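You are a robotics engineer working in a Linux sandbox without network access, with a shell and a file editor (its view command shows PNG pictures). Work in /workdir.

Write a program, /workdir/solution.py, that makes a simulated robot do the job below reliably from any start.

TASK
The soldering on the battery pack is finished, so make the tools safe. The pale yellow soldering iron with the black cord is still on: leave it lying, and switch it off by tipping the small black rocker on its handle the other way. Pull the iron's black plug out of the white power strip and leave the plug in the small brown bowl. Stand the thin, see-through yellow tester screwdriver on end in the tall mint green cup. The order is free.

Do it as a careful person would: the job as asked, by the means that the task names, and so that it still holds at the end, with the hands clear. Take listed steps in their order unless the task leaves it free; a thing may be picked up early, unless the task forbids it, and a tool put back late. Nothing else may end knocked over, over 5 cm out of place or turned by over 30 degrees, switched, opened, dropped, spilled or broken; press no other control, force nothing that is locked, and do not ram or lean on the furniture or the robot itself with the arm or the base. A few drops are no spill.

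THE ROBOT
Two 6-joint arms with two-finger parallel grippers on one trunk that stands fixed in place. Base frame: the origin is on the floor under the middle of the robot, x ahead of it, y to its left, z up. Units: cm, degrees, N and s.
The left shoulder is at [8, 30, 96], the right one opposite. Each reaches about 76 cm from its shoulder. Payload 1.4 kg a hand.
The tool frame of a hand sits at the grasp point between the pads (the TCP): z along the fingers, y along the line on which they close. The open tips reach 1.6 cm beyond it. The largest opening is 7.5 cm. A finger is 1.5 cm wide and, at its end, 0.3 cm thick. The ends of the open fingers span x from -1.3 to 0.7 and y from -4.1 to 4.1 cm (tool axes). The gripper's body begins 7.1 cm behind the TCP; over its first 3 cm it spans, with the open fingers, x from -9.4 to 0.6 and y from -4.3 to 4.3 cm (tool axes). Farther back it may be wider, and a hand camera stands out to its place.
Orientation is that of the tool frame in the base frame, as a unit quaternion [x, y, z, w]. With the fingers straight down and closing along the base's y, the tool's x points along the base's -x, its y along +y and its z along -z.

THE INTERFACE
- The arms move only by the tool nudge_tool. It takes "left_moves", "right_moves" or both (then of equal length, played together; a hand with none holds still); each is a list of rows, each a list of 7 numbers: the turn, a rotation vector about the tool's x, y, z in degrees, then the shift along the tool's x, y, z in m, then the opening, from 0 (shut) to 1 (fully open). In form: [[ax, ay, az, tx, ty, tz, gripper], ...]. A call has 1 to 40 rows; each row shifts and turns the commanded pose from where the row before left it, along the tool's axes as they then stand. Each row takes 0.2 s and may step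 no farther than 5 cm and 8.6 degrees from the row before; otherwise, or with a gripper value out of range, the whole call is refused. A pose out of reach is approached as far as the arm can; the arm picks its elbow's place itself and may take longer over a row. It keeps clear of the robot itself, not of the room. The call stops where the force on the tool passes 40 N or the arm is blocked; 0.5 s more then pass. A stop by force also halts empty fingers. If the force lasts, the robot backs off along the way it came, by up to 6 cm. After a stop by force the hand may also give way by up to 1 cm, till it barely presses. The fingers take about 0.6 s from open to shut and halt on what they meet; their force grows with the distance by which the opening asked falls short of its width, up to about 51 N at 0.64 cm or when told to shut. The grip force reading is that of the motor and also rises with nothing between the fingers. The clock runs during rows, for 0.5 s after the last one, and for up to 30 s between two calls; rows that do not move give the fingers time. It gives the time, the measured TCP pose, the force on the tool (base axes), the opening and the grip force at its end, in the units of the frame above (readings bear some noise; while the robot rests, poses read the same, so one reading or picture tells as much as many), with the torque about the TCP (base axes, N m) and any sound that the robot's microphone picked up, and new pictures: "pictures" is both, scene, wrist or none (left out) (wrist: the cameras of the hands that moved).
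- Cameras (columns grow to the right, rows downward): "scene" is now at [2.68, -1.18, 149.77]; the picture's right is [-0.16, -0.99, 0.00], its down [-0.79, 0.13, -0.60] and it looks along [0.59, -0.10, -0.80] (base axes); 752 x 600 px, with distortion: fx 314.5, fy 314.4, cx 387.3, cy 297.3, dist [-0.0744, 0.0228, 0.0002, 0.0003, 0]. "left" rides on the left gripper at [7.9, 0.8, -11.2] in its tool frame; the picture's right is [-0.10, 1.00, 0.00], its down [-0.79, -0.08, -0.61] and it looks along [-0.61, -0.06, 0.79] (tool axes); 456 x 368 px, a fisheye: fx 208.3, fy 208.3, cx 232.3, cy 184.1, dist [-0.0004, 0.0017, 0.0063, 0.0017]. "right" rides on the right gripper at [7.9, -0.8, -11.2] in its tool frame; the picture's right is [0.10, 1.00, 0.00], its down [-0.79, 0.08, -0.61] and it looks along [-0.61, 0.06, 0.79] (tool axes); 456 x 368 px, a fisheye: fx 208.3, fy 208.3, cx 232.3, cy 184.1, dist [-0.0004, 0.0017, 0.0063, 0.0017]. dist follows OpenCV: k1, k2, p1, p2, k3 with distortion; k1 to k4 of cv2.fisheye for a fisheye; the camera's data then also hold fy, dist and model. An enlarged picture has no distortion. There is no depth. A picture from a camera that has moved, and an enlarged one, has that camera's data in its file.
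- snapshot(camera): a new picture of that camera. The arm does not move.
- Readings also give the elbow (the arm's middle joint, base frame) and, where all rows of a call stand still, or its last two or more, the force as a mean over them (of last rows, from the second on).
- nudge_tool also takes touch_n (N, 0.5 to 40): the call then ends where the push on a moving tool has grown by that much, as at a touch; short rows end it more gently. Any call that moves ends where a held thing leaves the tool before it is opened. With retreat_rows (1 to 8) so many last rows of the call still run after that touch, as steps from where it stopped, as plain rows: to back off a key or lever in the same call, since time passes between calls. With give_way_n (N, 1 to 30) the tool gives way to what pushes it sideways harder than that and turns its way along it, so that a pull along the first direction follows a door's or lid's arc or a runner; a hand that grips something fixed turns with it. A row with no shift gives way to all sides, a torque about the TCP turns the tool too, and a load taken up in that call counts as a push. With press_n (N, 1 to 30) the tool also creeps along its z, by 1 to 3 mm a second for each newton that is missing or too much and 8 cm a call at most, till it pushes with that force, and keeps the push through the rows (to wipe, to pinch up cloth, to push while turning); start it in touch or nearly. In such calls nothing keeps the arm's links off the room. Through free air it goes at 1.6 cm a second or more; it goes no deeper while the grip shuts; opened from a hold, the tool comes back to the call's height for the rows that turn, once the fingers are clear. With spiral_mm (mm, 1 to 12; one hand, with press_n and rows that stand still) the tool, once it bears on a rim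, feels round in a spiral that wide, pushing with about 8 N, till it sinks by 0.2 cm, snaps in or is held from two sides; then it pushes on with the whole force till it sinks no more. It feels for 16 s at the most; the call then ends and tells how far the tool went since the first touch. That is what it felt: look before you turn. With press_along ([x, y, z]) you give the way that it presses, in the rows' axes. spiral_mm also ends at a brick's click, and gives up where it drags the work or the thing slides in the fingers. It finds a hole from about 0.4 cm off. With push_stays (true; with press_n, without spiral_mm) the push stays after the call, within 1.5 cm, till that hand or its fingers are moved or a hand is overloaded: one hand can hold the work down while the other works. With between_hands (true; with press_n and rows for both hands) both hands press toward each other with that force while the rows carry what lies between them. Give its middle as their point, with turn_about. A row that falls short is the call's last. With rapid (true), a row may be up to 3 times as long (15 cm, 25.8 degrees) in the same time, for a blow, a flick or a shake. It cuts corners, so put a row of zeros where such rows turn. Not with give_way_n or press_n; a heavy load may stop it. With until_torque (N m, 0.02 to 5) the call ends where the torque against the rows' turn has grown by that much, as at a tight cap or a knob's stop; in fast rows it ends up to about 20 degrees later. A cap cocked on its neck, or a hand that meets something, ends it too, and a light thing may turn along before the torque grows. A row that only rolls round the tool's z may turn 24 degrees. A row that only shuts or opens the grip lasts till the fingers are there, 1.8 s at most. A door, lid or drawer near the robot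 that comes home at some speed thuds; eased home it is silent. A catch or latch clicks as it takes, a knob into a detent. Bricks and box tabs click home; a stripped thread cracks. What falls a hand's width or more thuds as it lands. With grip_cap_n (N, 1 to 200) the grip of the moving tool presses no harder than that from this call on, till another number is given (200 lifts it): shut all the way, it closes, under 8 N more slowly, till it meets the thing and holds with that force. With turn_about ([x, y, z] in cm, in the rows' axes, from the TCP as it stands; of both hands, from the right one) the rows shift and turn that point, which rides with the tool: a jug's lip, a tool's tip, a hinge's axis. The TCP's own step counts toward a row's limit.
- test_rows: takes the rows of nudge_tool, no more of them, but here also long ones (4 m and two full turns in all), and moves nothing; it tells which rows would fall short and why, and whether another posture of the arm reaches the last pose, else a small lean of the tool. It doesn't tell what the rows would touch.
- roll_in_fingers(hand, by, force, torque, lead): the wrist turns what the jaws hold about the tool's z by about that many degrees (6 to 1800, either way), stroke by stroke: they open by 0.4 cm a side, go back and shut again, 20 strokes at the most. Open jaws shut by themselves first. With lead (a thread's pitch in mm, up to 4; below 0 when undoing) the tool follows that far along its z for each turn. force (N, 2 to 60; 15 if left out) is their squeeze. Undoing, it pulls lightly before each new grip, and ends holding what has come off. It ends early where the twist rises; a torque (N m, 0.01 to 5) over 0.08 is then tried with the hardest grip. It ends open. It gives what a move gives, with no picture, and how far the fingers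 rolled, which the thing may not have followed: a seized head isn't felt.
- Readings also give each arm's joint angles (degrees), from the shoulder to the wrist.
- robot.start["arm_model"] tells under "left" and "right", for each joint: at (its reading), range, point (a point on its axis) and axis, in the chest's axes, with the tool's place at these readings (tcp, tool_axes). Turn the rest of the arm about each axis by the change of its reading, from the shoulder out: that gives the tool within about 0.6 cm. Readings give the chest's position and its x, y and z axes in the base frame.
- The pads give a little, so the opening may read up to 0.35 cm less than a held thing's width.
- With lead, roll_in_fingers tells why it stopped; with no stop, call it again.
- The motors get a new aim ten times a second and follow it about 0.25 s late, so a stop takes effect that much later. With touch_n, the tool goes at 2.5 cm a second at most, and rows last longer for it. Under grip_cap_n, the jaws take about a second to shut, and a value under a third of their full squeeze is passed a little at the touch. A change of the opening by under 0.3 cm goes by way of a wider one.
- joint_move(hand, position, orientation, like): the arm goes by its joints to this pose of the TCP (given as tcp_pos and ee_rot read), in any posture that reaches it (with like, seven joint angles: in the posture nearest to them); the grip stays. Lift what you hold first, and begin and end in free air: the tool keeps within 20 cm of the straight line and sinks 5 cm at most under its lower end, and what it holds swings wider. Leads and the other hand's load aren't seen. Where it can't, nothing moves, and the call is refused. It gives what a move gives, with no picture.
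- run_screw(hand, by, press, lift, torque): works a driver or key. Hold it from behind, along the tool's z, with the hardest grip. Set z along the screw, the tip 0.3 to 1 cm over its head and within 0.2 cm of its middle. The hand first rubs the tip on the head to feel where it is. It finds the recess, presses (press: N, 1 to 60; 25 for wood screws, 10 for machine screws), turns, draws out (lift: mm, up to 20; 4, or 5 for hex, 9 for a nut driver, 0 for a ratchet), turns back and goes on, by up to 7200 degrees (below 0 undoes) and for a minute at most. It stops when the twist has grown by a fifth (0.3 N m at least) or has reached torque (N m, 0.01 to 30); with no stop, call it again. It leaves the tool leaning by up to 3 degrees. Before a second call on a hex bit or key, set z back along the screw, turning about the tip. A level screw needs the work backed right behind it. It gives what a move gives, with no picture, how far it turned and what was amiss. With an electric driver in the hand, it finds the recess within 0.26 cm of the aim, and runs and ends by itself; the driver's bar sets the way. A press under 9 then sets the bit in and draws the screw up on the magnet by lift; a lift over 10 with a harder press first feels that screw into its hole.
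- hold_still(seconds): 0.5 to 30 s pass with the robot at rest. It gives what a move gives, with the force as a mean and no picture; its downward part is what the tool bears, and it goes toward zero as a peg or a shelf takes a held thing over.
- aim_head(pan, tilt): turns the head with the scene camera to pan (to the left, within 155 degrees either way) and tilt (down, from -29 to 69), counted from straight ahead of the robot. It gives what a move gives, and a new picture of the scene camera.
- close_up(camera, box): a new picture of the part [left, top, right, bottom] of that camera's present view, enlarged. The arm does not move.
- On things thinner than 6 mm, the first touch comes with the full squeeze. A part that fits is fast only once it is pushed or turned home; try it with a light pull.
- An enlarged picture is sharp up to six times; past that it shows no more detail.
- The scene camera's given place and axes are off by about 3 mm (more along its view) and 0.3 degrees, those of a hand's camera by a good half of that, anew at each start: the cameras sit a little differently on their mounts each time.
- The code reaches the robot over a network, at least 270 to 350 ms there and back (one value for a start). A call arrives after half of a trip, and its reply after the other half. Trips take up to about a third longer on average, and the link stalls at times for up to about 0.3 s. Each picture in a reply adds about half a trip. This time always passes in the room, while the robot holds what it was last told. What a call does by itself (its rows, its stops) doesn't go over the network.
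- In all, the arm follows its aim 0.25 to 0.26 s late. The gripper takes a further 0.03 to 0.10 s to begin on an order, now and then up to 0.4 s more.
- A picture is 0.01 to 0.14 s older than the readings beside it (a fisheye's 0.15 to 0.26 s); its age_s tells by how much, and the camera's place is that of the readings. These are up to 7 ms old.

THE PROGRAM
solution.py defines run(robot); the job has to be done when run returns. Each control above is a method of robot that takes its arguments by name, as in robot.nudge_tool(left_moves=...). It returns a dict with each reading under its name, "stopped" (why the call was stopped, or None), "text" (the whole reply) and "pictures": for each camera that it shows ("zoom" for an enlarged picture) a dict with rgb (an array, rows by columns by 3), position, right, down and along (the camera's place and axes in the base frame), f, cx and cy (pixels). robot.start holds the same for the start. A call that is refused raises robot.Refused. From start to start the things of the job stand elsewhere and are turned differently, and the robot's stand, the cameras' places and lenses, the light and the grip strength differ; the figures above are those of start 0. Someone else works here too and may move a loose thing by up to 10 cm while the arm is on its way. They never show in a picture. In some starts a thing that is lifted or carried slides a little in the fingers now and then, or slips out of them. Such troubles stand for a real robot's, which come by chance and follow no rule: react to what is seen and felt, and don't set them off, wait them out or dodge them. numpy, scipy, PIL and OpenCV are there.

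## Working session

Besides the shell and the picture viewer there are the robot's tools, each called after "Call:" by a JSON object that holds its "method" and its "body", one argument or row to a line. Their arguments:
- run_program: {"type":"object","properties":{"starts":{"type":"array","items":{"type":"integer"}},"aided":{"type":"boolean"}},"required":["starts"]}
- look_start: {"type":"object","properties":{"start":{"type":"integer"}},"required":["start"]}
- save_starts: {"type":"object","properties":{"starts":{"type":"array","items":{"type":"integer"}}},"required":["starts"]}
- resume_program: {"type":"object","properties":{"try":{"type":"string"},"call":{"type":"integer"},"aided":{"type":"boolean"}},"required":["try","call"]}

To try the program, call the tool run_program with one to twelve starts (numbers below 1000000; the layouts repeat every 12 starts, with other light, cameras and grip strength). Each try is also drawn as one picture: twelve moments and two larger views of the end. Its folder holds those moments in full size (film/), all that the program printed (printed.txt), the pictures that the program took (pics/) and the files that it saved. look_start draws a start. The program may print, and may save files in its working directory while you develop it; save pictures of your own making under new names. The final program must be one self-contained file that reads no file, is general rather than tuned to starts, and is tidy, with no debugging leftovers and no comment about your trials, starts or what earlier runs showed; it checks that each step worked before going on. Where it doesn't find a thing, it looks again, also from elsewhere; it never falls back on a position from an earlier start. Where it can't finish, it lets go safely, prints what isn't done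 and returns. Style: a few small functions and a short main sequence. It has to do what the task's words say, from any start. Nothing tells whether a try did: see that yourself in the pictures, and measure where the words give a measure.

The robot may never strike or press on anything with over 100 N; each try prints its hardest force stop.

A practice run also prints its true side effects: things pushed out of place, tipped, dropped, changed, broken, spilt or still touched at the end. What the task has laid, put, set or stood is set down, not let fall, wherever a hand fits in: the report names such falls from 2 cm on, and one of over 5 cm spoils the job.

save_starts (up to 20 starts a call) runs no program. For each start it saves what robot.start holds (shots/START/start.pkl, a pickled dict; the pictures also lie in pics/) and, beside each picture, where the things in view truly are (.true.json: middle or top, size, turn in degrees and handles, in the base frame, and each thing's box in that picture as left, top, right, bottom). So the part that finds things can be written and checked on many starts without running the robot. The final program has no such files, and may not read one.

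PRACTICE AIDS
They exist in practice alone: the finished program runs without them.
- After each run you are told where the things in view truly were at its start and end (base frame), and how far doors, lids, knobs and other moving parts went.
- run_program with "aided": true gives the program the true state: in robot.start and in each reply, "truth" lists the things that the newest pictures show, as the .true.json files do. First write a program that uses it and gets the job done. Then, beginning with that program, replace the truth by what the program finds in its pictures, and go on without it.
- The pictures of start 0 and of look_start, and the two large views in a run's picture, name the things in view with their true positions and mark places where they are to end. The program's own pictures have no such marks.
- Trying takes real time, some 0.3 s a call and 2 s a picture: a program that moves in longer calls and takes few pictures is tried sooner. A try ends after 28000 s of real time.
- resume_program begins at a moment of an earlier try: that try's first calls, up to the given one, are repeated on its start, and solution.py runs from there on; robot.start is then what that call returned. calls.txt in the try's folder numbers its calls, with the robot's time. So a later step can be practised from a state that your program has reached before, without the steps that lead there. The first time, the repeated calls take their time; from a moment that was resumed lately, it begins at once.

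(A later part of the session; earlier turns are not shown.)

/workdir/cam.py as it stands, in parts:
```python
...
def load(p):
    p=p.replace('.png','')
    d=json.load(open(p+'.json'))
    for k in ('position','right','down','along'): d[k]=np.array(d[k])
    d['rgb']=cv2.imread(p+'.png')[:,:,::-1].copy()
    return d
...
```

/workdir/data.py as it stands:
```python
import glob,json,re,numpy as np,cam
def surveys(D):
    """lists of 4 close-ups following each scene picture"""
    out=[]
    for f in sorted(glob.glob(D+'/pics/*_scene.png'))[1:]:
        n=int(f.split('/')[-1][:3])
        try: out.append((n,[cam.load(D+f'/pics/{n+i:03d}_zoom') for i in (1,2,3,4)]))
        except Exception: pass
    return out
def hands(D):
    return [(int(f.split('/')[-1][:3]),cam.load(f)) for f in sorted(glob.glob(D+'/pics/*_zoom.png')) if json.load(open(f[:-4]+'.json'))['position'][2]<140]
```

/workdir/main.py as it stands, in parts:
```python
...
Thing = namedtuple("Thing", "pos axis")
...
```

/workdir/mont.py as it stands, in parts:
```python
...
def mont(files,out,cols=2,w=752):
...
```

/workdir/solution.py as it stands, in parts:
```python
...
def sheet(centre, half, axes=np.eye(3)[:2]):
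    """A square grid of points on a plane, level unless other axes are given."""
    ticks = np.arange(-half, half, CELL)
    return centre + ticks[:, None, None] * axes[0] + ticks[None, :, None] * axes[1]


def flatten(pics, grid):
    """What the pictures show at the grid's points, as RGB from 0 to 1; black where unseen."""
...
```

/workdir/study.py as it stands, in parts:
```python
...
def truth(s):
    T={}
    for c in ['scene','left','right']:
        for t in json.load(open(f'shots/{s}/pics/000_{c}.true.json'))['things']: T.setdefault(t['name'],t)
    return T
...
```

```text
truly, at the end (base frame, cm): iron switch middle [35.5, -6.4, 77.3], turned to 12.0 degrees (shut -12.0, open 12.0); iron plug middle [67.5, -30.8, 78.2], turned -97.0 degrees; brown scrap bowl middle [69.2, -29.9, 76.4], turned -33.0 degrees; neon mains tester middle [54.0, -16.6, 81.8], turned 133.0 degrees; mint pen cup middle [54.5, -17.6, 79.6], turned -63.0 degrees; black spare knob middle [41.5, 51.6, 78.5], turned to -0.0 degrees (shut -135.0, open 135.0); grey spare knob middle [41.6, 49.0, 78.5], turned to -0.0 degrees (shut -135.0, open 135.0); test bulb middle [52.0, 55.4, 87.6], turned -88.0 degrees; direct socket middle [46.4, 48.2, 80.5], turned -88.0 degrees; bulb-limited socket middle [46.2, 54.7, 80.5], turned -88.0 degrees; mains test box middle [48.4, 52.2, 79.6], turned -88.0 degrees; steel tweezers middle [33.7, 30.1, 75.4], turned -69.0 degrees; tweezers leg middle [33.7, 28.7, 75.4], turned to -0.0 degrees (shut 0.0, open 5.0); glue gun cord middle [44.8, 35.2, 75.1]; glue gun plug middle [48.4, 38.7, 75.8], turned -98.0 degrees; finished battery pack middle [40.0, -52.0, 78.6], turned -80.0 degrees
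truly, parts that move: iron switch turns from -12 (shut) to 12 (open) degrees: 12 at the start, 11.8 to 12 on the way, 12 at the end; work lamp head turns from -35 (shut) to 35 (open) degrees: -0 at the start, -0 to -0 on the way, -0 at the end; tweezers leg turns from 0 (shut) to 5 (open) degrees: -0 at the start, -0 to -0 on the way, -0 at the end; black spare knob turns from -135 (shut) to 135 (open) degrees: -0 at the start, -0 to -0 on the way, -0 at the end; grey spare knob turns from -135 (shut) to 135 (open) degrees: -0 at the start, -0 to -0 on the way, -0 at the end; power strip switch turns from -12 (shut) to 12 (open) degrees: 12 at the start, 12 to 12 on the way, 12 at the end; glue gun trigger turns from 0 (shut) to 20 (open) degrees: -0 at the start, -0 to -0 on the way, -0 at the end
unplug: it slipped out of the fingers
stow_tester: the tester is not to be seen
stow_tester: the tester is not to be seen
stow_tester: the tester is not to be seen
stow_tester: the tester is not to be seen
Not done: stow_tester

start 124: the program ran to its end; ended at 439 s after 140 calls; force stops 0; side effects: tester is still touched; picture: runs/011_start124/film.png
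truly, at the start (base frame, cm): iron switch middle [35.5, -1.4, 77.3], turned to 12.0 degrees (shut -12.0, open 12.0); iron plug middle [69.5, -35.5, 79.6], turned -90.0 degrees; brown scrap bowl middle [67.6, -21.4, 76.4], turned 12.0 degrees; neon mains tester middle [46.3, 14.4, 75.7], turned -81.0 degrees; mint pen cup middle [56.2, -2.5, 79.6], turned 158.0 degrees; red power lead middle [27.5, 21.2, 79.0]; grey power lead middle [40.9, 29.1, 77.9]; bare battery pack middle [34.7, 22.4, 77.3], turned -106.0 degrees; tweezers leg middle [33.7, 33.7, 75.4], turned to -0.0 degrees (shut 0.0, open 5.0); work lamp head middle [56.2, 34.3, 91.9], turned to -0.0 degrees (shut -35.0, open 35.0); steel tweezers middle [33.7, 35.1, 75.4], turned -69.0 degrees; solder spool middle [47.5, 29.0, 76.3], turned -90.0 degrees; battery case lid middle [45.2, 37.2, 76.5], turned 88.0 degrees; glue gun cord middle [44.8, 40.2, 75.1]; soldering iron middle [37.8, 3.3, 76.0], turned -118.0 degrees; glue gun plug middle [48.4, 43.7, 75.8], turned -98.0 degrees
truly, at the end (base frame, cm): iron switch middle [35.5, -1.4, 77.3], turned to 12.0 degrees (shut -12.0, open 12.0); iron plug middle [67.2, -20.3, 77.0], turned -74.0 degrees; brown scrap bowl middle [67.6, -21.4, 76.4], turned 12.0 degrees; neon mains tester middle [18.8, -62.0, 98.6], turned 113.0 degrees; mint pen cup middle [56.2, -2.5, 79.6], turned 158.0 degrees; grey spare knob middle [41.6, 54.0, 78.5], turned to -0.0 degrees (shut -135.0, open 135.0); black spare knob middle [41.6, 56.6, 78.5], turned to -0.0 degrees (shut -135.0, open 135.0); direct socket middle [46.4, 53.2, 80.5], turned -88.0 degrees; test bulb middle [52.1, 60.4, 87.6], turned -88.0 degrees; bulb-limited socket middle [46.2, 59.7, 80.5],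 turned -88.0 degrees; steel tweezers middle [33.7, 35.1, 75.4], turned -69.0 degrees; tweezers leg middle [33.7, 33.7, 75.4], turned to -0.0 degrees (shut 0.0, open 5.0); mains test box middle [48.4, 57.2, 79.6], turned -88.0 degrees; glue gun cord middle [44.8, 40.2, 75.1]; glue gun plug middle [48.4, 43.7, 75.8], turned -98.0 degrees; work lamp head middle [56.2, 34.3, 91.9], turned to -0.0 degrees (shut -35.0, open 35.0)
truly, parts that move: iron switch turns from -12 (shut) to 12 (open) degrees: 12 at the start, 11.5 to 12 on the way, 12 at the end; tweezers leg turns from 0 (shut) to 5 (open) degrees: -0 at the start, -0 to -0 on the way, -0 at the end; work lamp head turns from -35 (shut) to 35 (open) degrees: -0 at the start, -0 to -0 on the way, -0 at the end; grey spare knob turns from -135 (shut) to 135 (open) degrees: -0 at the start, -0 to -0 on the way, -0 at the end; black spare knob turns from -135 (shut) to 135 (open) degrees: -0 at the start, -0 to -0 on the way, -0 at the end; power strip switch turns from -12 (shut) to 12 (open) degrees: 12 at the start, 12 to 12 on the way, 12 at the end; glue gun trigger turns from 0 (shut) to 20 (open) degrees: -0 at the start, -0 to -0 on the way, -0 at the end
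stow_tester: it is no longer where it was
stow_tester: it is no longer where it was
stow_tester: it is no longer where it was
stow_tester: it is no longer where it was
stow_tester: it is no longer where it was
Not done: stow_tester

start 125: the program ran to its end; ended at 271 s after 115 calls; force stops 0; side effects: none; picture: runs/011_start125/film.png
truly, at the start (base frame, cm): iron switch middle [35.5, -6.4, 77.3], turned to 12.0 degrees (shut -12.0, open 12.0); iron plug middle [69.5, -40.5, 79.6], turned -90.0 degrees; brown scrap bowl middle [56.8, -24.0, 76.4], turned -58.0 degrees; neon mains tester middle [46.3, 9.4, 75.7], turned -81.0 degrees; mint pen cup middle [59.8, -11.5, 79.6], turned 122.0 degrees; grey power lead middle [40.9, 24.1, 77.9]; work lamp head middle [56.2, 29.3, 91.9], turned to -0.0 degrees (shut -35.0, open 35.0); red power lead middle [27.5, 16.2, 79.0]; tweezers leg middle [33.7, 28.7, 75.4], turned to -0.0 degrees (shut 0.0, open 5.0); steel tweezers middle [33.7, 30.1, 75.4], turned -69.0 degrees; bare battery pack middle [34.7, 17.4, 77.3], turned -106.0 degrees; battery case lid middle [45.2, 32.2, 76.5], turned 88.0 degrees; glue gun cord middle [44.8, 35.2, 75.1]; solder spool middle [47.5, 24.0, 76.3], turned -90.0 degrees; grey spare knob middle [41.6, 49.0, 78.5], turned to -0.0 degrees (shut -135.0, open 135.0); direct socket middle [46.4, 48.2, 80.5], turned -88.0 degrees
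truly, at the end (base frame, cm): iron switch middle [35.4, -6.5, 77.3], turned to -12.0 degrees (shut -12.0, open 12.0); iron plug middle [56.9, -23.8, 76.5], turned -163.0 degrees; brown scrap bowl middle [56.8, -24.0, 76.4], turned -58.0 degrees; neon mains tester middle [59.9, -12.6, 81.8], turned -101.0 degrees; mint pen cup middle [59.8, -11.6, 79.6], turned 122.0 degrees; black spare knob middle [41.6, 51.6, 78.5], turned to -0.0 degrees (shut -135.0, open 135.0); grey spare knob middle [41.6, 49.0, 78.5], turned to -0.0 degrees (shut -135.0, open 135.0); test bulb middle [52.1, 55.4, 87.6], turned -88.0 degrees; bulb-limited socket middle [46.2, 54.7, 80.5], turned -88.0 degrees; direct socket middle [46.4, 48.2, 80.5], turned -88.0 degrees; mains test box middle [48.4, 52.2, 79.6], turned -88.0 degrees; finished battery pack middle [40.0, -52.0, 78.6], turned -80.0 degrees; finished battery pack middle [43.0, -65.0, 78.6], turned -104.0 degrees; steel tweezers middle [33.7, 30.1, 75.4], turned -69.0 degrees; tweezers leg middle [33.7, 28.7, 75.4], turned to -0.0 degrees (shut 0.0, open 5.0); glue gun plug middle [48.4, 38.7, 75.8], turned -98.0 degrees
truly, parts that move: iron switch turns from -12 (shut) to 12 (open) degrees: 12 at the start, -12 to 12 on the way, -12 at the end; work lamp head turns from -35 (shut) to 35 (open) degrees: -0 at the start, -0 to -0 on the way, -0 at the end; tweezers leg turns from 0 (shut) to 5 (open) degrees: -0 at the start, -0 to -0 on the way, -0 at the end; grey spare knob turns from -135 (shut) to 135 (open) degrees: -0 at the start, -0 to -0 on the way, -0 at the end; black spare knob turns from -135 (shut) to 135 (open) degrees: -0 at the start, -0 to -0 on the way, -0 at the end; power strip switch turns from -12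 (shut) to 12 (open) degrees: 12 at the start, 12 to 12 on the way, 12 at the end; glue gun trigger turns from 0 (shut) to 20 (open) degrees: -0 at the start, -0 to -0 on the way, -0 at the end
stow_tester: it slipped out of the fingers

start 126: the program ran to its end; ended at 308 s after 174 calls; force stops 0; side effects: pen cup tipped; pen cup was pushed out of place; picture: runs/011_start126/film.png
truly, at the start (base frame, cm): iron switch middle [40.5, -11.4, 77.3], turned to 12.0 degrees (shut -12.0, open 12.0); iron plug middle [74.5, -45.5, 79.6], turned -90.0 degrees; brown scrap bowl middle [74.0, -36.5, 76.4], turned 86.0 degrees; neon mains tester middle [53.3, 5.5, 75.7], turned -84.0 degrees; mint pen cup middle [61.6, -22.5, 79.6], turned 85.0 degrees; yellow balance wire middle [37.8, 14.0, 79.5]; tweezers leg middle [38.7, 23.7, 75.4], turned to -0.0 degrees (shut 0.0, open 5.0); steel tweezers middle [38.7, 25.1, 75.4], turned -69.0 degrees; white balance wire middle [37.2, 11.5, 79.7]; red power lead middle [32.5, 11.2, 79.0]; grey power lead middle [45.9, 19.1, 77.9]; bare battery pack middle [39.7, 12.4, 77.3], turned -106.0 degrees; soldering iron middle [42.8, -6.7, 76.0], turned -118.0 degrees; work lamp head middle [61.2, 24.3, 91.9], turned to -0.0 degrees (shut -35.0, open 35.0); direct socket middle [51.4, 43.2, 80.5], turned -88.0 degrees; black spare knob middle [46.6, 46.6, 78.5], turned to -0.0 degrees (shut -135.0, open 135.0)
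truly, at the end (base frame, cm): iron switch middle [40.4, -11.5, 77.3], turned to -12.0 degrees (shut -12.0, open 12.0); iron plug middle [74.0, -37.5, 78.2], turned -67.0 degrees; brown scrap bowl middle [74.0, -36.5, 76.4], turned 86.0 degrees; neon mains tester middle [77.6, -20.5, 75.7], turned 125.0 degrees; mint pen cup middle [57.8, -20.1, 78.4], turned 43.0 degrees; black spare knob middle [46.6, 46.6, 78.5], turned to -0.0 degrees (shut -135.0, open 135.0); grey spare knob middle [46.6, 44.0, 78.5], turned to -0.0 degrees (shut -135.0, open 135.0); bulb-limited socket middle [51.2, 49.7, 80.5], turned -88.0 degrees; test bulb middle [57.1, 50.4, 87.6], turned -88.0 degrees; direct socket middle [51.4, 43.2, 80.5], turned -88.0 degrees; finished battery pack middle [45.0, -57.0, 78.6], turned -80.0 degrees; mains test box middle [53.4, 47.2, 79.6], turned -88.0 degrees; red half case middle [45.0, -47.8, 76.0], turned -87.0 degrees; finished battery pack middle [48.0, -70.0, 78.6], turned -104.0 degrees; tweezers leg middle [38.7, 23.7, 75.4], turned to -0.0 degrees (shut 0.0, open 5.0); steel tweezers middle [38.7, 25.1, 75.4], turned -69.0 degrees
truly, parts that move: iron switch turns from -12 (shut) to 12 (open) degrees: 12 at the start, -12 to 12 on the way, -12 at the end; tweezers leg turns from 0 (shut) to 5 (open) degrees: -0 at the start, -0 to -0 on the way, -0 at the end; work lamp head turns from -35 (shut) to 35 (open) degrees: -0 at the start, -0 to -0 on the way, -0 at the end; black spare knob turns from -135 (shut) to 135 (open) degrees: -0 at the start, -0 to -0 on the way, -0 at the end; grey spare knob turns from -135 (shut) to 135 (open) degrees: -0 at the start, -0 to -0 on the way, -0 at the end; test box switch turns from -12 (shut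) to 12 (open) degrees: 12 at the start, 12 to 12 on the way, 12 at the end; power strip switch turns from -12 (shut) to 12 (open) degrees: 12 at the start, 12 to 12 on the way, 12 at the end; glue gun trigger turns from 0 (shut) to 20 (open) degrees: -0 at the start, -0 to -0 on the way, -0 at the end
stow_tester: the cup is not to be seen
stow_tester: the cup is not to be seen
stow_tester: the cup is not to be seen
stow_tester: the cup is not to be seen
Not done: stow_tester

start 127: the program ran to its end; ended at 214 s after 102 calls; force stops 0; side effects: none; picture: runs/011_start127/film.png
truly, at the start (base frame, cm): iron switch middle [40.5, -11.4, 77.3], turned to 12.0 degrees (shut -12.0, open 12.0); iron plug middle [74.5, -45.5, 79.6], turned -90.0 degrees; brown scrap bowl middle [63.7, -31.9, 76.4], turned -37.0 degrees; neon mains tester middle [51.3, 4.4, 75.7], turned -81.0 degrees; mint pen cup middle [59.7, -11.4, 79.6], turned 86.0 degrees; yellow balance wire middle [37.8, 14.0, 79.5]; tweezers leg middle [38.7, 23.7, 75.4], turned to -0.0 degrees (shut 0.0, open 5.0); steel tweezers middle [38.7, 25.1, 75.4], turned -69.0 degrees; white balance wire middle [37.2, 11.5, 79.7]; red power lead middle [32.5, 11.2, 79.0]; grey power lead middle [45.9, 19.1, 77.9]; grey spare knob middle [46.6, 44.0, 78.5], turned to -0.0 degrees (shut -135.0, open 135.0); bare battery pack middle [39.7, 12.4, 77.3], turned -106.0 degrees; work lamp head middle [61.2, 24.4, 91.9], turned to -0.0 degrees (shut -35.0, open 35.0); direct socket middle [51.4, 43.2, 80.5], turned -88.0 degrees; black spare knob middle [46.5, 46.6, 78.5], turned to -0.0 degrees (shut -135.0, open 135.0)
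truly, at the end (base frame, cm): iron switch middle [40.4, -11.5, 77.3], turned to -12.0 degrees (shut -12.0, open 12.0); iron plug middle [63.9, -31.3, 76.6], turned -76.0 degrees; brown scrap bowl middle [63.7, -31.9, 76.4], turned -37.0 degrees; neon mains tester middle [59.4, -12.4, 81.8], turned -120.0 degrees; mint pen cup middle [59.7, -11.4, 79.6], turned 86.0 degrees; black spare knob middle [46.5, 46.6, 78.5], turned to -0.0 degrees (shut -135.0, open 135.0); grey spare knob middle [46.6, 44.0, 78.5], turned to -0.0 degrees (shut -135.0, open 135.0); bulb-limited socket middle [51.2, 49.7, 80.5], turned -88.0 degrees; test bulb middle [57.0, 50.4, 87.6], turned -88.0 degrees; direct socket middle [51.4, 43.2, 80.5], turned -88.0 degrees; finished battery pack middle [45.0, -57.0, 78.6], turned -80.0 degrees; mains test box middle [53.4, 47.2, 79.6], turned -88.0 degrees; red half case middle [45.0, -47.8, 76.0], turned -87.0 degrees; finished battery pack middle [48.0, -70.0, 78.6], turned -104.0 degrees; tweezers leg middle [38.7, 23.7, 75.4], turned to -0.0 degrees (shut 0.0, open 5.0); steel tweezers middle [38.7, 25.1, 75.4], turned -69.0 degrees
truly, parts that move: iron switch turns from -12 (shut) to 12 (open) degrees: 12 at the start, -12 to 12 on the way, -12 at the end; tweezers leg turns from 0 (shut) to 5 (open) degrees: -0 at the start, -0 to -0 on the way, -0 at the end; grey spare knob turns from -135 (shut) to 135 (open) degrees: -0 at the start, -0 to -0 on the way, -0 at the end; work lamp head turns from -35 (shut) to 35 (open) degrees: -0 at the start, -0 to -0 on the way, -0 at the end; black spare knob turns from -135 (shut) to 135 (open) degrees: -0 at the start, -0 to -0 on the way, -0 at the end; test box switch turns from -12 (shut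) to 12 (open) degrees: 12 at the start, 12 to 12 on the way, 12 at the end; power strip switch turns from -12 (shut) to 12 (open) degrees: 12 at the start, 12 to 12 on the way, 12 at the end; glue gun trigger turns from 0 (shut) to 20 (open) degrees: -0 at the start, -0 to -0 on the way, -0 at the end

start 128: the program ran to its end; ended at 418 s after 138 calls; force stops 0; side effects: tester is still touched; picture: runs/011_start128/film.png
truly, at the start (base frame, cm): iron switch middle [30.5, -6.4, 77.3], turned to 12.0 degrees (shut -12.0, open 12.0); iron plug middle [64.5, -40.5, 79.6], turned -90.0 degrees; brown scrap bowl middle [59.2, -27.6, 76.4], turned -4.0 degrees; neon mains tester middle [41.3, 9.4, 75.7], turned -81.0 degrees; mint pen cup middle [54.0, -15.7, 79.6], turned -93.0 degrees; work lamp head middle [51.2, 29.4, 91.9], turned to -0.0 degrees (shut -35.0, open 35.0); yellow balance wire middle [27.8, 19.0, 79.5]; grey power lead middle [35.9, 24.1, 77.9]; white balance wire middle [27.2, 16.5, 79.7]; steel tweezers middle [28.7, 30.1, 75.4], turned -69.0 degrees; tweezers leg middle [28.7, 28.7, 75.4], turned to -0.0 degrees (shut 0.0, open 5.0); solder wire middle [41.3, 24.2, 78.0]; red power lead middle [22.5, 16.2, 79.0]; bare battery pack middle [29.7, 17.4, 77.3], turned -106.0 degrees; battery case lid middle [40.2, 32.2, 76.5], turned 88.0 degrees; pink wire offcut middle [37.1, 25.0, 75.1]
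truly, at the end (base frame, cm): iron switch middle [30.5, -6.4, 77.3], turned to 12.0 degrees (shut -12.0, open 12.0); iron plug middle [60.7, -27.4, 76.6], turned -164.0 degrees; brown scrap bowl middle [59.2, -27.6, 76.4], turned -4.0 degrees; neon mains tester middle [18.5, -64.1, 99.9], turned 110.0 degrees; mint pen cup middle [54.0, -15.7, 79.6], turned -93.0 degrees; test bulb middle [47.0, 55.4, 87.6], turned -88.0 degrees; black spare knob middle [36.5, 51.6, 78.5], turned to -0.0 degrees (shut -135.0, open 135.0); grey spare knob middle [36.6, 49.0, 78.5], turned to -0.0 degrees (shut -135.0, open 135.0); bulb-limited socket middle [41.2, 54.7, 80.5], turned -88.0 degrees; direct socket middle [41.4, 48.2, 80.5], turned -88.0 degrees; mains test box middle [43.4, 52.2, 79.6], turned -88.0 degrees; finished battery pack middle [35.0, -52.0, 78.6], turned -80.0 degrees; finished battery pack middle [38.0, -65.0, 78.6], turned -104.0 degrees; 5 volt power module middle [58.4, 54.7, 90.2], turned -90.0 degrees; glue gun plug middle [43.4, 38.7, 75.8], turned -98.0 degrees; glue gun cord middle [39.8, 35.2, 75.1]
truly, parts that move: iron switch turns from -12 (shut) to 12 (open) degrees: 12 at the start, 12 to 12 on the way, 12 at the end; work lamp head turns from -35 (shut) to 35 (open) degrees: -0 at the start, -0 to -0 on the way, -0 at the end; tweezers leg turns from 0 (shut) to 5 (open) degrees: -0 at the start, -0 to -0 on the way, -0 at the end; black spare knob turns from -135 (shut) to 135 (open) degrees: -0 at the start, -0 to -0 on the way, -0 at the end; grey spare knob turns from -135 (shut) to 135 (open) degrees: -0 at the start, -0 to -0 on the way, -0 at the end; power strip switch turns from -12 (shut) to 12 (open) degrees: 12 at the start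, 12 to 12 on the way, 12 at the end; glue gun trigger turns from 0 (shut) to 20 (open) degrees: -0 at the start, -0 to -0 on the way, -0 at the end
stow_tester: it is no longer where it was
stow_tester: it is no longer where it was
stow_tester: it is no longer where it was
stow_tester: it is no longer where it was
stow_tester: it is no longer where it was
Not done: stow_tester

start 129: the program ran to its end; ended at 202 s after 92 calls; force stops 0; side effects: none; picture: runs/011_start129/film.png
truly, at the start (base frame, cm): iron switch middle [40.5, -6.4, 77.3], turned to 12.0 degrees (shut -12.0, open 12.0); iron plug middle [74.5, -40.5, 79.6], turned -90.0 degrees; brown scrap bowl middle [58.7, -32.1, 76.4], turned 178.0 degrees; neon mains tester middle [51.3, 9.4, 75.7], turned -81.0 degrees; mint pen cup middle [63.6, -7.8, 79.6], turned -137.0 degrees; red power lead middle [32.5, 16.2, 79.0]; tweezers leg middle [38.7, 28.7, 75.4], turned to -0.0 degrees (shut 0.0, open 5.0); steel tweezers middle [38.7, 30.1, 75.4], turned -69.0 degrees; grey power lead middle [45.9, 24.1, 77.9]; bare battery pack middle [39.7, 17.4, 77.3], turned -106.0 degrees; work lamp head middle [61.2, 29.3, 91.9], turned to -0.0 degrees (shut -35.0, open 35.0); battery case lid middle [50.2, 32.2, 76.5], turned 88.0 degrees; glue gun cord middle [49.8, 35.2, 75.1]; solder spool middle [52.5, 24.0, 76.3], turned -90.0 degrees; grey spare knob middle [46.6, 49.0, 78.5], turned to -0.0 degrees (shut -135.0, open 135.0); red half case middle [45.0, -42.8, 76.0], turned -87.0 degrees
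truly, at the end (base frame, cm): iron switch middle [40.4, -6.5, 77.3], turned to -12.0 degrees (shut -12.0, open 12.0); iron plug middle [58.7, -32.4, 76.4], turned -25.0 degrees; brown scrap bowl middle [58.7, -32.1, 76.4], turned 178.0 degrees; neon mains tester middle [63.7, -8.9, 81.8], turned -78.0 degrees; mint pen cup middle [63.6, -7.9, 79.6], turned -137.0 degrees; black spare knob middle [46.6, 51.6, 78.5], turned to -0.0 degrees (shut -135.0, open 135.0); grey spare knob middle [46.6, 49.0, 78.5], turned to -0.0 degrees (shut -135.0, open 135.0); bulb-limited socket middle [51.2, 54.7, 80.5], turned -88.0 degrees; direct socket middle [51.4, 48.2, 80.5], turned -88.0 degrees; test bulb middle [57.1, 55.4, 87.6], turned -88.0 degrees; mains test box middle [53.4, 52.2, 79.6], turned -88.0 degrees; finished battery pack middle [45.0, -52.0, 78.6], turned -80.0 degrees; tweezers leg middle [38.7, 28.7, 75.4], turned to -0.0 degrees (shut 0.0, open 5.0); steel tweezers middle [38.7, 30.1, 75.4], turned -69.0 degrees; glue gun cord middle [49.8, 35.2, 75.1]; glue gun plug middle [53.4, 38.7, 75.8], turned -98.0 degrees
truly, parts that move: iron switch turns from -12 (shut) to 12 (open) degrees: 12 at the start, -12 to 12 on the way, -12 at the end; tweezers leg turns from 0 (shut) to 5 (open) degrees: -0 at the start, -0 to -0 on the way, -0 at the end; work lamp head turns from -35 (shut) to 35 (open) degrees: -0 at the start, -0 to -0 on the way, -0 at the end; grey spare knob turns from -135 (shut) to 135 (open) degrees: -0 at the start, -0 to -0 on the way, -0 at the end; black spare knob turns from -135 (shut) to 135 (open) degrees: -0 at the start, -0 to -0 on the way, -0 at the end; power strip switch turns from -12 (shut) to 12 (open) degrees: 12 at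 the start, 12 to 12 on the way, 12 at the end; glue gun trigger turns from 0 (shut) to 20 (open) degrees: -0 at the start, -0 to -0 on the way, -0 at the end; rosin box lid turns from 0 (shut) to 140 (open) degrees: -0 at the start, -0 to -0 on the way, -0 at the end
solution.py:532: RuntimeWarning: invalid value encountered in arccos
  dbg("best", arm.side, pos[i], heading(rot[i].apply(UP)), np.degrees(np.arccos(-rot[i].apply(UP)[2])), arm.joints(pos[i], rot[i])[0][0], safety[i], cost[i])  #DBG

start 130: the program ran to its end; ended at 519 s after 197 calls; force stops 0; side effects: tester is still touched; picture: runs/011_start130/film.png
truly, at the start (base frame, cm): iron switch middle [35.5, -6.4, 77.3], turned to 12.0 degrees (shut -12.0, open 12.0); iron plug middle [69.5, -40.5, 79.6], turned -90.0 degrees; brown scrap bowl middle [64.9, -31.5, 76.4], turned -159.0 degrees; neon mains tester middle [47.8, 6.8, 75.7], turned -99.0 degrees; mint pen cup middle [57.1, -7.8, 79.6], turned -88.0 degrees; yellow balance wire middle [32.8, 19.0, 79.5]; white balance wire middle [32.2, 16.5, 79.7]; red power lead middle [27.5, 16.2, 79.0]; grey power lead middle [40.9, 24.1, 77.9]; tweezers leg middle [33.7, 28.7, 75.4], turned to -0.0 degrees (shut 0.0, open 5.0); steel tweezers middle [33.7, 30.1, 75.4], turned -69.0 degrees; work lamp head middle [56.2, 29.3, 91.9], turned to -0.0 degrees (shut -35.0, open 35.0); bare battery pack middle [34.7, 17.4, 77.3], turned -106.0 degrees; solder wire middle [46.3, 24.2, 78.0]; pink wire offcut middle [42.1, 25.0, 75.1]; battery case lid middle [45.2, 32.2, 76.5], turned 88.0 degrees
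truly, at the end (base frame, cm): iron switch middle [35.4, -6.5, 77.3], turned to -12.0 degrees (shut -12.0, open 12.0); iron plug middle [65.9, -34.3, 78.1], turned -12.0 degrees; brown scrap bowl middle [63.4, -32.7, 76.4], turned -150.0 degrees; neon mains tester middle [17.4, -64.5, 100.0], turned 112.0 degrees; mint pen cup middle [57.1, -7.8, 79.6], turned -88.0 degrees; black spare knob middle [41.6, 51.6, 78.5], turned to -0.0 degrees (shut -135.0, open 135.0); grey spare knob middle [41.6, 49.0, 78.5], turned to -0.0 degrees (shut -135.0, open 135.0); test bulb middle [52.1, 55.4, 87.6], turned -88.0 degrees; bulb-limited socket middle [46.2, 54.7, 80.5], turned -88.0 degrees; direct socket middle [46.4, 48.2, 80.5], turned -88.0 degrees; mains test box middle [48.4, 52.2, 79.6], turned -88.0 degrees; finished battery pack middle [40.0, -52.0, 78.6], turned -80.0 degrees; finished battery pack middle [43.0, -65.0, 78.6], turned -104.0 degrees; glue gun plug middle [48.4, 38.7, 75.8], turned -98.0 degrees; steel tweezers middle [33.7, 30.1, 75.4], turned -69.0 degrees; tweezers leg middle [33.7, 28.7, 75.4], turned to -0.0 degrees (shut 0.0, open 5.0)
truly, parts that move: iron switch turns from -12 (shut) to 12 (open) degrees: 12 at the start, -12 to 12 on the way, -12 at the end; tweezers leg turns from 0 (shut) to 5 (open) degrees: -0 at the start, -0 to -0 on the way, -0 at the end; work lamp head turns from -35 (shut) to 35 (open) degrees: -0 at the start, -0 to -0 on the way, -0 at the end; black spare knob turns from -135 (shut) to 135 (open) degrees: -0 at the start, -0 to -0 on the way, -0 at the end; grey spare knob turns from -135 (shut) to 135 (open) degrees: -0 at the start, -0 to -0 on the way, -0 at the end; power strip switch turns from -12 (shut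) to 12 (open) degrees: 12 at the start, 12 to 12 on the way, 12 at the end; glue gun trigger turns from 0 (shut) to 20 (open) degrees: -0 at the start, -0 to -0 on the way, -0 at the end; test box switch turns from -12 (shut) to 12 (open) degrees: 12 at the start, 12 to 12 on the way, 12 at the end
unplug: the plug is not to be seen
unplug: the plug is not to be seen
unplug: the plug is not to be seen
unplug: the plug is not to be seen
Not done: unplug
stow_tester: it is no longer where it was
stow_tester: it is no longer where it was
stow_tester: it is no longer where it was
stow_tester: it is no longer where it was
stow_tester: it is no longer where it was
Not done: stow_tester

start 131: the program ran to its end; ended at 323 s after 156 calls; force stops 0; side effects: none; picture: runs/011_start131/film.png
truly, at the start (base frame, cm): iron switch middle [35.5, -1.4, 77.3], turned to 12.0 degrees (shut -12.0, open 12.0); iron plug middle [69.5, -35.5, 79.6], turned -90.0 degrees; brown scrap bowl middle [55.4, -17.9, 76.4], turned -161.0 degrees; neon mains tester middle [47.6, 14.3, 75.7], turned -89.0 degrees; mint pen cup middle [62.0, -2.2, 79.6], turned -2.0 degrees; yellow balance wire middle [32.8, 24.0, 79.5]; white balance wire middle [32.2, 21.5, 79.7]; red power lead middle [27.5, 21.2, 79.0]; grey power lead middle [40.9, 29.1, 77.9]; bare battery pack middle [34.7, 22.4, 77.3], turned -106.0 degrees; tweezers leg middle [33.7, 33.7, 75.4], turned to -0.0 degrees (shut 0.0, open 5.0); steel tweezers middle [33.7, 35.1, 75.4], turned -69.0 degrees; work lamp head middle [56.2, 34.3, 91.9], turned to -0.0 degrees (shut -35.0, open 35.0); solder wire middle [46.3, 29.2, 78.0]; pink wire offcut middle [42.1, 30.0, 75.1]; solder spool middle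 [47.5, 29.0, 76.3], turned -90.0 degrees
truly, at the end (base frame, cm): iron switch middle [35.4, -1.5, 77.3], turned to -12.0 degrees (shut -12.0, open 12.0); iron plug middle [55.5, -17.9, 76.5], turned 20.0 degrees; brown scrap bowl middle [55.4, -17.9, 76.4], turned -161.0 degrees; neon mains tester middle [60.9, -2.1, 81.8], turned 170.0 degrees; mint pen cup middle [61.9, -2.2, 79.6], turned -2.0 degrees; grey spare knob middle [41.6, 54.0, 78.5], turned to -0.0 degrees (shut -135.0, open 135.0); black spare knob middle [41.6, 56.6, 78.5], turned to -0.0 degrees (shut -135.0, open 135.0); direct socket middle [46.4, 53.2, 80.5], turned -88.0 degrees; test bulb middle [52.1, 60.4, 87.6], turned -88.0 degrees; bulb-limited socket middle [46.2, 59.7, 80.5], turned -88.0 degrees; steel tweezers middle [33.7, 35.1, 75.4], turned -69.0 degrees; tweezers leg middle [33.7, 33.7, 75.4], turned to -0.0 degrees (shut 0.0, open 5.0); mains test box middle [48.4, 57.2, 79.6], turned -88.0 degrees; glue gun cord middle [44.8, 40.2, 75.1]; glue gun plug middle [48.4, 43.7, 75.8], turned -98.0 degrees; work lamp head middle [56.2, 34.3, 91.9], turned to -0.0 degrees (shut -35.0, open 35.0)
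truly, parts that move: iron switch turns from -12 (shut) to 12 (open) degrees: 12 at the start, -12 to 12 on the way, -12 at the end; tweezers leg turns from 0 (shut) to 5 (open) degrees: -0 at the start, -0 to -0 on the way, -0 at the end; work lamp head turns from -35 (shut) to 35 (open) degrees: -0 at the start, -0 to -0 on the way, -0 at the end; grey spare knob turns from -135 (shut) to 135 (open) degrees: -0 at the start, -0 to -0 on the way, -0 at the end; black spare knob turns from -135 (shut) to 135 (open) degrees: -0 at the start, -0 to -0 on the way, -0 at the end; power strip switch turns from -12 (shut) to 12 (open) degrees: 12 at the start, 12 to 12 on the way, 12 at the end; glue gun trigger turns from 0 (shut) to 20 (open) degrees: -0 at the start, -0 to -0 on the way, -0 at the end
stow_tester: the tester is not to be seen
stow_tester: the tester is not to be seen
stow_tester: the tester is not to be seen
stow_tester: the tester is not to be seen
Not done: stow_tester
```

```bash
cd /workdir; cat > lg.sh <<'E'
#!/bin/bash
# lg.sh dir from to
awk "/==== STEP $2/{p=1} /==== STEP ${3:-zzz}/{p=0} p" $1/log.txt | grep -v '^vessel\|strip?\|tester?\|^swing\|iron?\|grain\|pic call' | sed 's/  */ /g; s/\[ /[/g; s/Thing(pos=array//; s/, axis=array//' | cut -c1-140
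E
chmod +x lg.sh; for s in 120 123 124 128; do echo "## $s"; ./lg.sh runs/011_start$s "switch_off 0" "unplug 0" | grep -v 'mv.* 10[0-9]\.[0-9]*\]\|TRUE [cbtp]' | head -24; done
```

```text
## 120
==== STEP switch_off 0
FOUND iron ([35.33, -6.44, 77.45])([-0.47, -0.88, 0. ]))
lamp 0.0
best right [35.07 -6.92 79.2 ] 151.88 0.0 [44.95 30.98 96.57 52.45 0. -106.93] 2.0 0.0
 mv 33.8 r 9 [35.11 -6.87 86.67] F [-1. -0.4 1.9] w 0.0 
 TRUE iron (37.8, -1.7, 76.0, -118.0, 5) [74.9, 77.1]
look right True [0.33 -0.02 -0.05 -2.23 -1. 0.59] tcp [35.11 -6.87 86.67]
RECHECK ([35.54, -6.53, 77.45])([-0.51, -0.86, -0. ]))
 mv 37.2 r 7 [35.18 -6.8 81.63] F [-2. -1.1 2.6] w 0.0 
look right True [0.29 0.03 -0.06 -2.27 -1.19 0.79] tcp [34.85 -6.78 81.68]
RECHECK ([35.48, -6.75, 77.45])([-0.51, -0.86, -0. ]))
best right [35.2 -7.22 79.2 ] 149.15 0.0 [43.73 29.99 97.61 51.67 -2.45 -104.61] 2.0 0.0
 mv 40.1 r 4 [35.18 -7.04 80.54] F [-0.1 -0.3 1.6] w 0.0 
 mv 41.3 r 2 [35.23 -7.25 79.94] F [-1.2 -0.2 1.4] w 0.0 
 mv 42.8 r 3 [35.19 -7.26 79.32] F [-1.1 0.1 1. ] w 0.0 
 mv 44.2 r 3 [35.18 -7.27 79.18] F [-0.8 0.8 2.9] w 0.0 
 mv 45.6 r 3 [35.11 -7.36 78.65] F [-1.4 -0.3 2. ] w 0.0 
 mv 47.0 r 2 [35.07 -7.32 78.45] F [-4.7 -4.1 3.9] w 0.0 
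 mv 48.2 r 2 [35.12 -7.34 78.47] F [-3.9 -3.9 1.7] w 0.0 
 mv 49.8 r 2 [35.17 -7.26 78.45] F [-3.4 -3.5 1.5] w 0.0 
 mv 53.5 r 12 [35.09 -7.35 87.23] F [0. -0.1 -0.9] w 0.0 
==== STEP switch_off 1
FOUND iron ([35.41, -6.3 , 77.45])([-0.48, -0.88, -0. ]))
lamp 0.03
## 123
==== STEP switch_off 0
FOUND iron ([35.37, -5.95, 77.45])([-0.47, -0.88, -0. ]))
lamp 0.0
best right [35.11 -6.44 79.2 ] 151.82 0.0 [45.46 31.63 95.48 52.89 0. -106.36] 2.0 0.0
 mv 32.9 r 9 [35.28 -6.33 86.77] F [-0.3 0.3 2.1] w 0.0 
 TRUE iron (37.8, -1.7, 76.0, -118.0, 5) [74.9, 77.1]
look right True [-0.7 1.46 -0.28 3.53 -0.36 -0.38] tcp [35.28 -6.33 86.77]
RECHECK ([35.56, -6.18, 77.45])([-0.47, -0.88, -0. ]))
 mv 36.2 r 7 [34.97 -6.34 81.58] F [-0.3 1.3 0.8] w 0.0 
look right True [-0.7 1.4 -0.32 3.59 -0.63 -0.57] tcp [35.67 -7.8 81.86]
RECHECK ([35.56, -6.29, 77.45])([-0.47, -0.88, -0. ]))
best right [35.3 -6.77 79.2 ] 152.13 0.0 [43.45 32.42 93.6 56.89 2.18 -109.2 ] 2.0 0.0
 mv 38.8 r 3 [35.31 -6.65 80.44] F [-0.7 1.1 1.7] w 0.0 
 mv 40.0 r 2 [35.29 -6.74 79.91] F [-1. 0.7 2.3] w 0.0 
 mv 41.4 r 3 [35.31 -6.79 79.54] F [0.2 0.8 1.8] w 0.0 
 mv 42.9 r 3 [35.23 -6.84 78.98] F [-1.5 1.3 0.6] w 0.0 
 mv 44.3 r 3 [35.23 -6.81 78.59] F [-3.1 -1.6 2.2] w 0.0 
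 mv 45.5 r 2 [35.27 -6.83 78.45] F [-2.5 -1.1 1.2] w 0.0 
 mv 46.7 r 2 [35.27 -6.83 78.44] F [-3.4 -1.2 2.1] w 0.0 
 mv 48.0 r 2 [35.26 -6.82 78.44] F [-2.5 -1.4 1.7] w 0.0 
 mv 51.6 r 12 [35.08 -7. 87.41] F [0.6 0. -1.2] w 0.0 
 mv 66.6 r 53 [15.85 -57.62 102. ] F [-0.8 3.9 -1.9] w 0.0 
==== STEP switch_off 1
FOUND iron ([35.4 , -5.96, 77.45])([-0.47, -0.88, -0. ]))
## 124
==== STEP switch_off 0
FOUND iron ([35.06, -1.93, 77.45])([-0.48, -0.88, -0. ]))
lamp 0.0
best right [34.79 -2.41 79.2 ] 151.59 0.0 [49.98 36.56 87. 56.44 0. -101.61] 2.0 0.0
 mv 33.7 r 9 [34.83 -2.07 86.67] F [-3. -5. 0.9] w 0.0 
look right True [0.33 -1.05 -0.08 -2.83 1.8 2.35] tcp [34.83 -2.07 86.67]
RECHECK ([35.25, -2.01, 77.45])([-0.47, -0.88, -0. ]))
 mv 37.3 r 7 [34.97 -2.79 81.81] F [0.7 0.1 1.2] w 0.0 
look right True [0.44 -1.39 -0.1 -2.94 1.51 2.14] tcp [34.64 -1.74 81.89]
RECHECK ([35.16, -2.27, 77.45])([-0.46, -0.89, 0. ]))
best right [34.91 -2.76 79.2 ] 152.42 0.0 [51.09 35.28 89.05 52.42 -0.61 -99.17] 2.0 0.0
 mv 40.1 r 3 [34.91 -2.7 80.48] F [2.4 0.7 1.5] w 0.0 
 mv 41.4 r 2 [34.81 -2.83 79.78] F [-2.5 -2.8 1.8] w 0.0 
 mv 42.9 r 3 [34.8 -2.78 79.25] F [-0.6 -1.4 1.3] w 0.0 
 mv 44.4 r 3 [34.88 -2.74 79.01] F [-0.5 -0.8 1.6] w 0.0 
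 mv 45.9 r 3 [34.85 -2.71 78.97] F [-0.8 -1.7 4. ] w 0.0 
 mv 47.4 r 3 [34.91 -2.75 78.93] F [-2.6 -1.9 5.9] w 0.0 
 mv 48.9 r 3 [34.91 -2.75 78.88] F [-2.9 -2.7 9.2] w 0.0 
 mv 50.4 r 3 [34.93 -2.77 78.85] F [-2.2 -1.3 11.5] w 0.0 
 mv 54.7 r 14 [34.7 -3.06 87.3 ] F [0.1 0.6 -2.1] w 0.0 
==== STEP switch_off 1
FOUND iron ([35.08, -1.9 , 77.45])([-0.47, -0.88, 0. ]))
lamp 0.1
## 128
==== STEP switch_off 0
FOUND iron ([29.86, -6.17, 77.45])([-0.47, -0.88, 0. ]))
lamp 0.0
best right [29.6 -6.65 79.2 ] 151.84 0.0 [52.2 25.12 106.17 48.71 0. -99.64] 2.0 0.0
 mv 26.6 r 53 [37.08 -13.56 103.3 ] F [2. 0.3 1.3] w 0.0 
 mv 33.0 r 9 [29.63 -6.38 86.64] F [0.3 -1.8 1.7] w 0.0 
 TRUE iron (32.8, -1.7, 76.0, -118.0, 5) [74.9, 77.1]
look right True [-0.45 0.23 -0.3 -0.08 0.19 -1.91] tcp [29.63 -6.38 86.64]
RECHECK ([30.02, -6.35, 77.45])([-0.47, -0.88, -0. ]))
 mv 36.2 r 6 [29.45 -6.56 81.7 ] F [0. 0.5 1.6] w 0.0 
look right True [-0.57 0.3 -0.28 -0.02 0.04 -1.72] tcp [29.9 -6.79 82. ]
RECHECK ([30.03, -6.45, 77.45])([-0.46, -0.89, -0. ]))
best right [29.77 -6.93 79.2 ] 152.42 0.0 [50.47 24.41 106.46 49.1 0.02 -103.67] 2.0 0.0
 mv 38.9 r 3 [29.82 -7.09 80.44] F [0.8 1.1 1.5] w 0.0 
 mv 40.1 r 2 [29.86 -7.01 79.83] F [-0.4 1.1 1.6] w 0.0 
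 mv 41.4 r 2 [29.81 -6.97 79.83] F [-0.7 0.6 1.6] w 0.0 
 mv 42.8 r 3 [29.8 -6.88 79.37] F [-1.8 -1.1 1.8] w 0.0 
 mv 44.3 r 3 [29.81 -6.82 79. ] F [1.1 0.4 2. ] w 0.0 
 mv 45.8 r 3 [29.73 -7. 78.6 ] F [-0.3 0.7 1.1] w 0.0 
 mv 47.0 r 2 [29.7 -7. 78.46] F [-0.6 -0.5 1.5] w 0.0 
 mv 48.3 r 2 [29.69 -7.04 78.4 ] F [-1.7 -1.5 2.8] w 0.0 
 mv 49.6 r 2 [29.71 -7. 78.43] F [-2.3 -2.1 1.9] w 0.0 
 mv 53.4 r 12 [29.53 -7.18 87.41] F [-1.7 -3.1 -2.1] w 0.0 
 mv 62.3 r 54 [24.02 -54.79 99.42] F [-0.5 2.8 -2.6] w 0.0 
```

```bash
cd /workdir; python3 - <<'E'
import data,mont,glob,json
fs=[]
for s in (120,123,124,128,121):
    D=f'runs/011_start{s}'
    h=[f for f in sorted(glob.glob(D+'/pics/*_zoom.png')) if json.load(open(f[:-4]+'.json'))['position'][2]<140]
    fs.append((h[1],h[2]))
mont.mont([f[0] for f in fs]+[f[1] for f in fs],'pics/a.png',5,400)
import solution as S, numpy as np, cv2, study
ims=[]
for s in (120,123,124,128):
    sv=data.surveys(f'runs/011_start{s}')
    for k in (0,1):
        c=np.array(study.truth(s%12)['iron switch']['centre'])+[1,2,0]
        im=S.flatten(sv[k][1],S.sheet(np.r_[c[:2],S.ROCKER],6))
        ims.append((im[::-1,::-1,::-1]*255).astype(np.uint8))
mont.mont(ims,'pics/b.png',4,480)
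E
```

```text
(no output)
```

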